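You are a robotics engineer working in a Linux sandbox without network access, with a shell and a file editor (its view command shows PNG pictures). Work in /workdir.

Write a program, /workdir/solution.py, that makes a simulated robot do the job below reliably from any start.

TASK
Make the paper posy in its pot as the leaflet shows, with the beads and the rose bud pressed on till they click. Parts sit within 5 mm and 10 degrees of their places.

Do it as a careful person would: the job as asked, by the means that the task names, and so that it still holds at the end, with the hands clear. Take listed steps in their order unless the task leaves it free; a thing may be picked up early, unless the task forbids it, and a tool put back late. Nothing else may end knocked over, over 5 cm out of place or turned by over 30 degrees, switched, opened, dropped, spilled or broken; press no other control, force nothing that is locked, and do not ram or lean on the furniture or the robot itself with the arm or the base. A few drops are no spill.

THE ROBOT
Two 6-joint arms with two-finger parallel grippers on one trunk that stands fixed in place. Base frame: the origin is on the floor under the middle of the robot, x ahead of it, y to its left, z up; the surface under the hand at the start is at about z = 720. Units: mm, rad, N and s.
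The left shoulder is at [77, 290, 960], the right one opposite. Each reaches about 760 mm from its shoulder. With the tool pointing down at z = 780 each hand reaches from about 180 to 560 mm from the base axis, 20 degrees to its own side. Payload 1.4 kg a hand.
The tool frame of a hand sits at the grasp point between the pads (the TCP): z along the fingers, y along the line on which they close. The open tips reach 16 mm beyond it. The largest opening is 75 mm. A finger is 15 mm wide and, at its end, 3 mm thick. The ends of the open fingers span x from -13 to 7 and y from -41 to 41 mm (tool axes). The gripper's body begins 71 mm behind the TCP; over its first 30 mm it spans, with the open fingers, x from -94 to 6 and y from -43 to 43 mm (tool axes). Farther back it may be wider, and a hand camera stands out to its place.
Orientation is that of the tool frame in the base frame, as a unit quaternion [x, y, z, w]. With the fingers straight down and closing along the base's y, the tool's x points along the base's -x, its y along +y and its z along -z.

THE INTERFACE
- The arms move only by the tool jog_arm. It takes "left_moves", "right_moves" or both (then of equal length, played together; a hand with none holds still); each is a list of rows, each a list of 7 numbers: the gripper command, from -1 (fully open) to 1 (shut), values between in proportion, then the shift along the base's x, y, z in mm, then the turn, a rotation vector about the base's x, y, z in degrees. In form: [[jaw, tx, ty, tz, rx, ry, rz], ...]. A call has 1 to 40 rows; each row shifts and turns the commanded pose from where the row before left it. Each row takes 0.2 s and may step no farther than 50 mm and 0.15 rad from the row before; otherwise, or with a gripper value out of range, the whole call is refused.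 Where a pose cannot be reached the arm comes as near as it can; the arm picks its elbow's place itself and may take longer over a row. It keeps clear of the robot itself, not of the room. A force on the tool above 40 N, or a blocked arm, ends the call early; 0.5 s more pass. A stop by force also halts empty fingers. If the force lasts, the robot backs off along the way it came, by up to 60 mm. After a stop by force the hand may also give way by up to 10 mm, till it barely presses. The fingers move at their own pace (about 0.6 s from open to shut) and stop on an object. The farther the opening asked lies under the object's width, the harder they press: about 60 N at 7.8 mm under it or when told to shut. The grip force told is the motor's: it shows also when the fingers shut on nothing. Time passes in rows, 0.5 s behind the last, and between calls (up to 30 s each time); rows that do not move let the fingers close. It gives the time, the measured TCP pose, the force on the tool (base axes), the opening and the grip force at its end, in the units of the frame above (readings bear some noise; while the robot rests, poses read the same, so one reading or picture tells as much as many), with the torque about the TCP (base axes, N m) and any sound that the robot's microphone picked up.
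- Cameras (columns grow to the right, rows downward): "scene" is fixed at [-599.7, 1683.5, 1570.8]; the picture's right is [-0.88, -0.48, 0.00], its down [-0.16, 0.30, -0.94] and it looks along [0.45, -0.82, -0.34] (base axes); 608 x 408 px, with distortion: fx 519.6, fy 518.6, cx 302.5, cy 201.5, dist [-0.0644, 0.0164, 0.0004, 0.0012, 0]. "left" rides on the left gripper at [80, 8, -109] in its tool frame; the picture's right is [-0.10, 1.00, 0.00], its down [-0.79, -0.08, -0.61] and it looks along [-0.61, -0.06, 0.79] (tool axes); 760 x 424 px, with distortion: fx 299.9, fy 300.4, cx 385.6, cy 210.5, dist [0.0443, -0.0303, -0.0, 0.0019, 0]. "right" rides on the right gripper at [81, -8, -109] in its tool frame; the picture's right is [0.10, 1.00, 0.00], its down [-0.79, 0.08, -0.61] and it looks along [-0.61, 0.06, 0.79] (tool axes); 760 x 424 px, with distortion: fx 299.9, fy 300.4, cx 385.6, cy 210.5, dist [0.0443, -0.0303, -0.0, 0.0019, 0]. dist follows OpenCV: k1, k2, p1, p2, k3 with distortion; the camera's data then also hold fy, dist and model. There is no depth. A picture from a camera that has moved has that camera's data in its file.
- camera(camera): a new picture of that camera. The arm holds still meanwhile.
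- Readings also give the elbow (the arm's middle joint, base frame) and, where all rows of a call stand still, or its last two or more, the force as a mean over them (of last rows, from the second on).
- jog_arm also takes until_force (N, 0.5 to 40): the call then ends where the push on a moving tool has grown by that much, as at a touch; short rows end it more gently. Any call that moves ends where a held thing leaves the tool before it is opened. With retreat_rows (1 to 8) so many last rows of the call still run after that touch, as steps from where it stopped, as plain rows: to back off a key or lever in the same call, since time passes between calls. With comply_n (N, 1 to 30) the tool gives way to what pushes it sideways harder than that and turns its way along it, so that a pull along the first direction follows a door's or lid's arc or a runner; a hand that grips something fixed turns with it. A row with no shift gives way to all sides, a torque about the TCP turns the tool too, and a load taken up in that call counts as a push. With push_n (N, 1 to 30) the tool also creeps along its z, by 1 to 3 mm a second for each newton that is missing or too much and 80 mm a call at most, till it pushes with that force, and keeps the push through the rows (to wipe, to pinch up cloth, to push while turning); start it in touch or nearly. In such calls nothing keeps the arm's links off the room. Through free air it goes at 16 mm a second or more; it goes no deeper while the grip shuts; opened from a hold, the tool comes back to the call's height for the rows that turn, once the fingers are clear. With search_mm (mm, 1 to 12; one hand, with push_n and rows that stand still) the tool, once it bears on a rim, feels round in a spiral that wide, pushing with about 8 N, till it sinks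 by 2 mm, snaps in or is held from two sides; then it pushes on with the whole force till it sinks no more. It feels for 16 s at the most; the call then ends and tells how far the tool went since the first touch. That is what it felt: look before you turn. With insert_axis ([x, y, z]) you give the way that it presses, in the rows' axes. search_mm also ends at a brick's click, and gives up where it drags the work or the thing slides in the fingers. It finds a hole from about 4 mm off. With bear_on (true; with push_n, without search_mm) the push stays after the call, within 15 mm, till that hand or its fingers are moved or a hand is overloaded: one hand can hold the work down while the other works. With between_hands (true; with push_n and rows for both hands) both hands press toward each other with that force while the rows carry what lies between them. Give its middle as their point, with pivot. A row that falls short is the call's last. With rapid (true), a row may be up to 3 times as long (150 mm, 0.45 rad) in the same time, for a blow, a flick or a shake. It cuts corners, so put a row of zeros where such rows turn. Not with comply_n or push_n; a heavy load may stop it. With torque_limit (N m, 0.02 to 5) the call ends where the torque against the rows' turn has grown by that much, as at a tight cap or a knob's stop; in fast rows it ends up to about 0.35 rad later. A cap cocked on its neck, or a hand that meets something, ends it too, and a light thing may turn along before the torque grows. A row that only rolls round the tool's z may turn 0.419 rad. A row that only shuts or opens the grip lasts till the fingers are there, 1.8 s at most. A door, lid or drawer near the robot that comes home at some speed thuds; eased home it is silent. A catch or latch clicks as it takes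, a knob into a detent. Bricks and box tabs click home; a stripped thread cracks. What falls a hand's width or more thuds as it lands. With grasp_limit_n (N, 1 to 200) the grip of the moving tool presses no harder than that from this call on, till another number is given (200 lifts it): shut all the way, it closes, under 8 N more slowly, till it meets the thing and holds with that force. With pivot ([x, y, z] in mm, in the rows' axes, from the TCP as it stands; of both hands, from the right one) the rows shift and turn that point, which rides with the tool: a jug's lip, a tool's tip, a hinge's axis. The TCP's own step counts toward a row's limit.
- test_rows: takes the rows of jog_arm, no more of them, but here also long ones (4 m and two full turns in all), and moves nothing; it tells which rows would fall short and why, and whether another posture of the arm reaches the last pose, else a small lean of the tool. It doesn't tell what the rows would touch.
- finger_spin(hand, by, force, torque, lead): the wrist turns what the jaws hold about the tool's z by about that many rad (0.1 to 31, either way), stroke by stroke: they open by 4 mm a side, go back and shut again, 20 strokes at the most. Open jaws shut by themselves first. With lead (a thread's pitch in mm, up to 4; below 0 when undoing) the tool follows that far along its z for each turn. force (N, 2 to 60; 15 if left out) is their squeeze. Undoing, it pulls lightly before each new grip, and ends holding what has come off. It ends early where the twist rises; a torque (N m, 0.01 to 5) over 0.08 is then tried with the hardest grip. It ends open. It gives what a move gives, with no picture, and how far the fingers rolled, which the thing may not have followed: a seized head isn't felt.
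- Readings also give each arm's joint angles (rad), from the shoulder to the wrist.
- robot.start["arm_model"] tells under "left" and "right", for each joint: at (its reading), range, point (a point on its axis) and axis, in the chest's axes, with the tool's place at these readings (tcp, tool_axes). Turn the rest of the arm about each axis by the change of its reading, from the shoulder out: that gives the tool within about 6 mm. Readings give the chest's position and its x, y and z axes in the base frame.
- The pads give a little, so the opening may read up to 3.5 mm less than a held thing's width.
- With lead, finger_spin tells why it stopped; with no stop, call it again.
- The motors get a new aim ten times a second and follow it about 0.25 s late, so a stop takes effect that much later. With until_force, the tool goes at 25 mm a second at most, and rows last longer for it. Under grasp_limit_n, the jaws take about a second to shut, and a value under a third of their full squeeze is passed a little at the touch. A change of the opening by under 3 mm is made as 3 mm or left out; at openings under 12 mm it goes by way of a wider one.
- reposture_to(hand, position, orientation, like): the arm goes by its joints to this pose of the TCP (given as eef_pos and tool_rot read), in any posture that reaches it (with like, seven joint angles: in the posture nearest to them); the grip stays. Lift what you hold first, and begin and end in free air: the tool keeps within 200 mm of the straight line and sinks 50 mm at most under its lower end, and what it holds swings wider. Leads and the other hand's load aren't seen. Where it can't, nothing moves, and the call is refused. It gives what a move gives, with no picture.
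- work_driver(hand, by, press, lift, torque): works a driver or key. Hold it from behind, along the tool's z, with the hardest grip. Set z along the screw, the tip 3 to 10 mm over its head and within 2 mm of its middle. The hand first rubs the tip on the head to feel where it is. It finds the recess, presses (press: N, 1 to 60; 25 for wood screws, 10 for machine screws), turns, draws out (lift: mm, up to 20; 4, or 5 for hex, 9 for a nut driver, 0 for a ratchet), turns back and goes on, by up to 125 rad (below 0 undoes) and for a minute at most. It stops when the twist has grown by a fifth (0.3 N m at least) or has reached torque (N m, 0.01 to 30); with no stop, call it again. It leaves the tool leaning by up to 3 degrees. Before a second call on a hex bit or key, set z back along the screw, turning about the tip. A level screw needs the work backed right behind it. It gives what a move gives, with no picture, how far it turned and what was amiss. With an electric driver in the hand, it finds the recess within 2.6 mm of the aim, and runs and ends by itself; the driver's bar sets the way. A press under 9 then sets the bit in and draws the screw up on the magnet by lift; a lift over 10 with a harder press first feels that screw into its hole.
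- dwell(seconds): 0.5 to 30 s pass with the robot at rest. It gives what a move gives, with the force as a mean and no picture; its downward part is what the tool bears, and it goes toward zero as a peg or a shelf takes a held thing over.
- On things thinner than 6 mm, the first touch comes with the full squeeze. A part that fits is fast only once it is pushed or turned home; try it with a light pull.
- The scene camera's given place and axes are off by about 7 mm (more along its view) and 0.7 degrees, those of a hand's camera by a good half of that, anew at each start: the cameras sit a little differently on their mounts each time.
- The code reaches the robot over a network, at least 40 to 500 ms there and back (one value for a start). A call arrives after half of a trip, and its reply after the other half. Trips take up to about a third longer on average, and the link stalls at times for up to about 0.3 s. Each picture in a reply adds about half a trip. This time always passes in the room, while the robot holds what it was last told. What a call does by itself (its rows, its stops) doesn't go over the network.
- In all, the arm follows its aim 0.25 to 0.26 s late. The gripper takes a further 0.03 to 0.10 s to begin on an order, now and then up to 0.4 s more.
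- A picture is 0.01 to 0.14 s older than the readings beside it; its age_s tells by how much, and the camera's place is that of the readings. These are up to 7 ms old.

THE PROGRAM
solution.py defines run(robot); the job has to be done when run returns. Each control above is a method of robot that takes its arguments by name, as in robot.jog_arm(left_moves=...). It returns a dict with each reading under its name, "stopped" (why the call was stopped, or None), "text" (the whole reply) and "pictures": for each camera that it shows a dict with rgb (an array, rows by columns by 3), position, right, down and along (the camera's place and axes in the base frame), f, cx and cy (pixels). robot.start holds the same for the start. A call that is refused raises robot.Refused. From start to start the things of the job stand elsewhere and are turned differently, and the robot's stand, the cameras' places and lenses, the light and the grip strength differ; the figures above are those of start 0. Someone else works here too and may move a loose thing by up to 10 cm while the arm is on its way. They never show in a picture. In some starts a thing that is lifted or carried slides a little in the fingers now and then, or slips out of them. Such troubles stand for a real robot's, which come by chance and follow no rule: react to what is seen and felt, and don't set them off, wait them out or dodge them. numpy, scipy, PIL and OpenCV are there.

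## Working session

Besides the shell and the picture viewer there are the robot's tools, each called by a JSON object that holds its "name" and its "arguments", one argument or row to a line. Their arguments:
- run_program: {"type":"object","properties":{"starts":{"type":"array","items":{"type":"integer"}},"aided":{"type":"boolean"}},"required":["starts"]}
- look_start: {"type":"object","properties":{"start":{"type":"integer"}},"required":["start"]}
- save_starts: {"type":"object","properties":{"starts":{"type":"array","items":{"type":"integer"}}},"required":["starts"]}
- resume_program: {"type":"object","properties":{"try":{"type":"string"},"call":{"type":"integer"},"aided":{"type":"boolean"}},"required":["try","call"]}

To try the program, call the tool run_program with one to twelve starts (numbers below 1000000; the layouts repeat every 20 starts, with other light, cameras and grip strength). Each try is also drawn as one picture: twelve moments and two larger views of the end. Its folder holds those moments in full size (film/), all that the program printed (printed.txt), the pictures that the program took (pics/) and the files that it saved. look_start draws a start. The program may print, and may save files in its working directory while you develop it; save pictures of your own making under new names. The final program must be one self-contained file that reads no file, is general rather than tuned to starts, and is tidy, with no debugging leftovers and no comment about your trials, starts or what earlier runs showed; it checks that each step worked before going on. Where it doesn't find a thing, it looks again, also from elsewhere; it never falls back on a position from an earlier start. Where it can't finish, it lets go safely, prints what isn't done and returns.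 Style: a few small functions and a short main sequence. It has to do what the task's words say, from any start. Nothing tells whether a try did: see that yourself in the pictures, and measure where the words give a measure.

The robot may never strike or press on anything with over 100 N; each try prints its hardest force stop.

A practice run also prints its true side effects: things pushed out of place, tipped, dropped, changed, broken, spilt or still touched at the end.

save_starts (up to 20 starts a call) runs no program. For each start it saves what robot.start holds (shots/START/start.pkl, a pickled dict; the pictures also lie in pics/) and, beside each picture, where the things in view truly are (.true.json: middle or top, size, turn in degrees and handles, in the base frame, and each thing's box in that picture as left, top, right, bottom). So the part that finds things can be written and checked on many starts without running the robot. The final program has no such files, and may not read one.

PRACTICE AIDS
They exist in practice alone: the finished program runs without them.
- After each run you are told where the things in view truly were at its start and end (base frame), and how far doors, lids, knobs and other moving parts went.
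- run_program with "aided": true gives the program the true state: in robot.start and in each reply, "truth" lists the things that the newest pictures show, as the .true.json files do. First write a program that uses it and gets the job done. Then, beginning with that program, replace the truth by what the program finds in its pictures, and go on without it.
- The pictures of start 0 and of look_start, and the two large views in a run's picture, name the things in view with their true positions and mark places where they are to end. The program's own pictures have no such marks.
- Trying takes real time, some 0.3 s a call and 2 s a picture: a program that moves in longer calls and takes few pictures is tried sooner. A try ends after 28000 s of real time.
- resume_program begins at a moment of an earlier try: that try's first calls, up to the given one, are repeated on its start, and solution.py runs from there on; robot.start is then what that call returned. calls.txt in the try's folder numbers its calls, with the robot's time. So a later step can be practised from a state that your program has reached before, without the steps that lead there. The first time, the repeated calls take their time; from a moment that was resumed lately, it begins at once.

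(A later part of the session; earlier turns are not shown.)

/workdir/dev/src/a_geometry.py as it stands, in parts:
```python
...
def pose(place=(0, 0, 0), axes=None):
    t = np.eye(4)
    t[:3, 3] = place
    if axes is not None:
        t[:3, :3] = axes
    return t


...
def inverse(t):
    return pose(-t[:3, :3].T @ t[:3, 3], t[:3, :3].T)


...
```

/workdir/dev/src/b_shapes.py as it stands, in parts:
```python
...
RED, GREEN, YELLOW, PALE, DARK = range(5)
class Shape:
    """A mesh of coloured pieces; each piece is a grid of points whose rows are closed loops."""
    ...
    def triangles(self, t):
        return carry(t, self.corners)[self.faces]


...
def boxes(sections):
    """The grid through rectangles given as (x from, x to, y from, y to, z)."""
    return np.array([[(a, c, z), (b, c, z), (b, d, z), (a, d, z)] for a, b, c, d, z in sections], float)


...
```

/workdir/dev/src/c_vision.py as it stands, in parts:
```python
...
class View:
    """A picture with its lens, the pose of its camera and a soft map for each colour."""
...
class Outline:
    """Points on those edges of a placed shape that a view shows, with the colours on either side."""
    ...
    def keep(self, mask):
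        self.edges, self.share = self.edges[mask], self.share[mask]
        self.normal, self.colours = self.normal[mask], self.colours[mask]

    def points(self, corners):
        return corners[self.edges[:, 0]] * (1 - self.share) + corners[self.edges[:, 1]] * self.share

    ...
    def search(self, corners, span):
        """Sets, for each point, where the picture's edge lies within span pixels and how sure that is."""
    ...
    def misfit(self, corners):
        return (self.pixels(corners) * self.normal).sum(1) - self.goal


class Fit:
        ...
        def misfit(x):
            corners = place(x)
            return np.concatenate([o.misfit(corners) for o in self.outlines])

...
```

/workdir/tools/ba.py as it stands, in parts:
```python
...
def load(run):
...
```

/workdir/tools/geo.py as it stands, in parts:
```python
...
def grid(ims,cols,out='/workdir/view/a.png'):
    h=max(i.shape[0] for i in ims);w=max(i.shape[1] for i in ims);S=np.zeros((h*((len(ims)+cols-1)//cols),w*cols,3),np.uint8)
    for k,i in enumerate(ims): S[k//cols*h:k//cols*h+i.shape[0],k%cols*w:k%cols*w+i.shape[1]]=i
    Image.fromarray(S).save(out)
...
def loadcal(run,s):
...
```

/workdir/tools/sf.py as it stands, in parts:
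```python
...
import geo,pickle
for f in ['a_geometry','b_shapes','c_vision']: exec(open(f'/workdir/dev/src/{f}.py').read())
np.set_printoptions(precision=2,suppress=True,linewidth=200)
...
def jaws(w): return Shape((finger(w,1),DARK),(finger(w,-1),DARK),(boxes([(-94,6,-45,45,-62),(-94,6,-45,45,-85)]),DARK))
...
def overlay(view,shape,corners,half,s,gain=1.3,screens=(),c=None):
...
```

View /workdir/view/a.png

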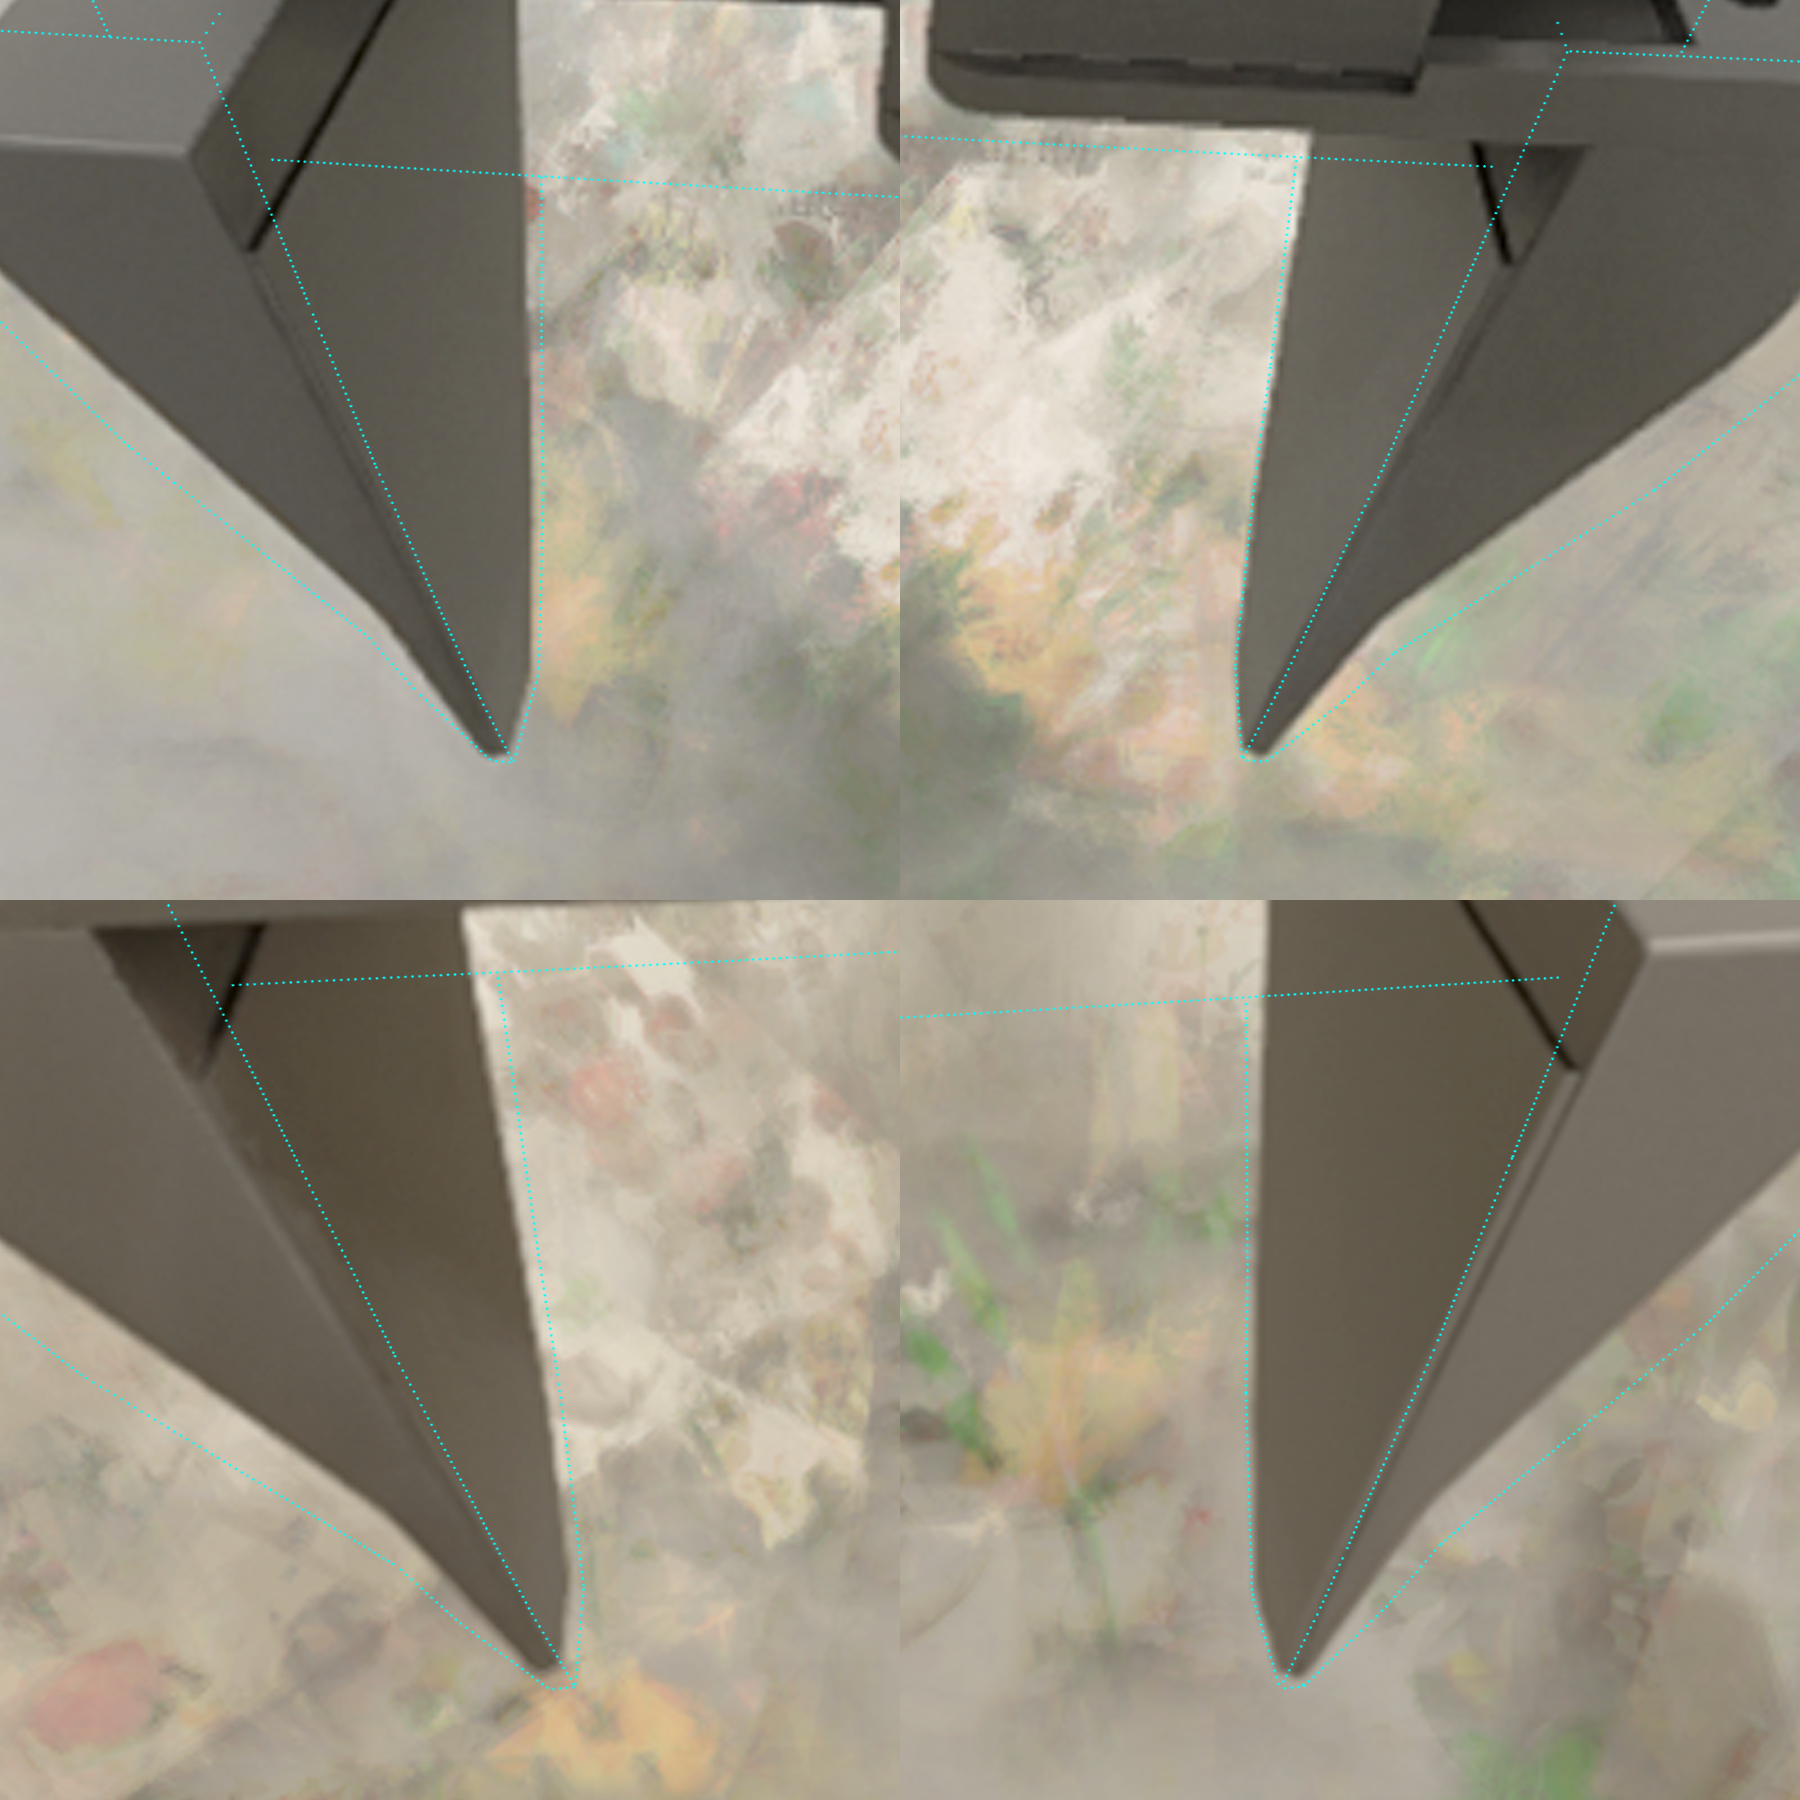

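```bash
cd /workdir; cp dev/src/c_vision.py tools/c_vision_old.py; cp dev/src/b_shapes.py tools/b_shapes_old.py; sed -i "s#for f in \['a_geometry','b_shapes','c_vision'\]: exec(open(f'/workdir/dev/src/{f}.py').read())#for f in ['dev/src/a_geometry','tools/b_shapes_old','tools/c_vision_old']: exec(open(f'/workdir/{f}.py').read())#" tools/sf.py
cat > /tmp/f2.py <<'E'
exec(open('/workdir/tools/sf.py').read())
D=pickle.load(open('/workdir/data/fing.pkl','rb'))
W=[View(p,T) for p,T in D];wid=[75]*6
for v in geo.loadcal('009_start0',0):
    if v['h']=='left' and v['s']['right_width']>70:
        W.append(View(v['p'],inverse(pose(*v['T']['right'][:2]))@pose(v['Ck'],v['Rk']),jaws(75).triangles(inverse(pose(*v['T']['right'][:2]))@pose(v['pt'],v['Rt']))))
print(len(W))
P=dict(z0=(15.5,1),b0=(-6,1.5),f0=(6,1),t0=(2.5,.7),z1=(-1,3),b1=(-21,3),f1=(7.5,1),t1=(5.5,1.5),b2=(-43,4),f2=(8,1),t2=(15,3),b3=(-62,6),f3=(9,1),t3=(21,3),i1=(0,.2),i2=(0,.5),i3=(0,1))
names=list(P);x0=np.array([P[k][0] for k in names]);n=len(x0)
def pieces(x):
    p=type('P',(),dict(zip(names,x0+x[:n])));L=[]
    for s in(1,-1):
        g=boxes([(p.b0,p.f0,0,0,p.z0),(p.b0,p.f0,0,p.t0,p.z0),(p.b1,p.f1,p.i1,p.t1,p.z1),(p.b2,p.f2,p.i2,p.t2,-28),(p.b3,p.f3,p.i3,p.t3,-44)]);g[...,1]=(g[...,1]+37.5)*s;L.append((g,DARK))
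    return L
sh=Shape(*pieces(np.zeros(n)))
sig=np.r_[[P[k][1] for k in names],np.full(18,.7),np.full(3*(len(W)-6),.7),[1.5]*3];x=np.zeros(len(sig))
def cor(x,i): return np.concatenate([g.reshape(-1,3) for g,_ in pieces(x)])+x[n+3*i:][:3]+(x[-3:] if i>=6 else 0)
for span in (8,6,4,3,2,2,1.5,1.5):
    O=[Outline(sh,cor(x,i),w) for i,w in enumerate(W)]
    for i,o in enumerate(O):
        o.keep((o.colours.min(1)<0)&(o.points(cor(x,i))[:,2]>-40));o.search(cor(x,i),span)
    mis=lambda x:np.concatenate([o.misfit(cor(x,i)) for i,o in enumerate(O)])
    m=np.concatenate([o.weight for o in O]);e=mis(x);J=np.array([(mis(x+d)-e)/d.sum() for d in np.diag(sig*1e-3)]).T;st=0*x
    for sc in np.geomspace(span,max(span/4,.45),6):
        w=m/(1+((e+J@st)/sc)**2)**2/max(sc,.7)**2;C=np.linalg.inv(J.T*w@J+np.diag(sig**-2));st=-C@(J.T*w@e+x/sig**2)
    x=x+st
print(' '.join(f'{k}={a:.2f}({b:.2f})' for k,a,b in zip(names,x0+x[:n],np.sqrt(np.diag(C)))));print(x[n:].reshape(-1,3))
ims=[overlay(W[0],sh,cor(x,0),100,2.5,1.6,c=np.array([-15,y*1.1,-12.])) for y in(40,-40)]+[overlay(W[i],sh,cor(x,i),50,5,1.6,c=np.array([-15,0,-12.])) for i in range(6,min(len(W),12))]
geo.grid(ims,4)
E
python3 /tmp/f2.py
```

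```text
17
z0=14.25(0.27) b0=-5.47(0.29) f0=6.21(0.25) t0=2.80(0.07) z1=-11.18(0.48) b1=-27.47(0.50) f1=6.17(0.28) t1=7.33(0.14) b2=-42.90(0.46) f2=6.40(0.29) t2=13.88(0.22) b3=-60.81(0.73) f3=6.62(0.35) t3=20.40(0.32) i1=0.60(0.06) i2=1.84(0.08) i3=3.52(0.19)
[[-0.27  0.45  0.49]
 [-0.62  0.56  0.32]
 [-0.25  0.26 -0.35]
 [-0.19  0.31 -1.15]
 [-0.28  0.31 -1.01]
 [-0.97  0.38  0.6 ]
 [ 0.35  0.11  0.05]
 [ 0.09  0.43 -0.34]
 [-0.16  0.2  -0.26]
 [-0.08 -0.01 -0.12]
 [-0.01  0.17  0.23]
 [-0.01 -0.17 -0.14]
 [-0.15 -0.32 -0.17]
 [ 0.18 -0.57 -0.37]
 [-0.03  0.07  0.33]
 [-0.43 -0.17  0.4 ]
 [ 0.12  0.23  0.74]
 [-0.57 -0.16  1.57]]
```

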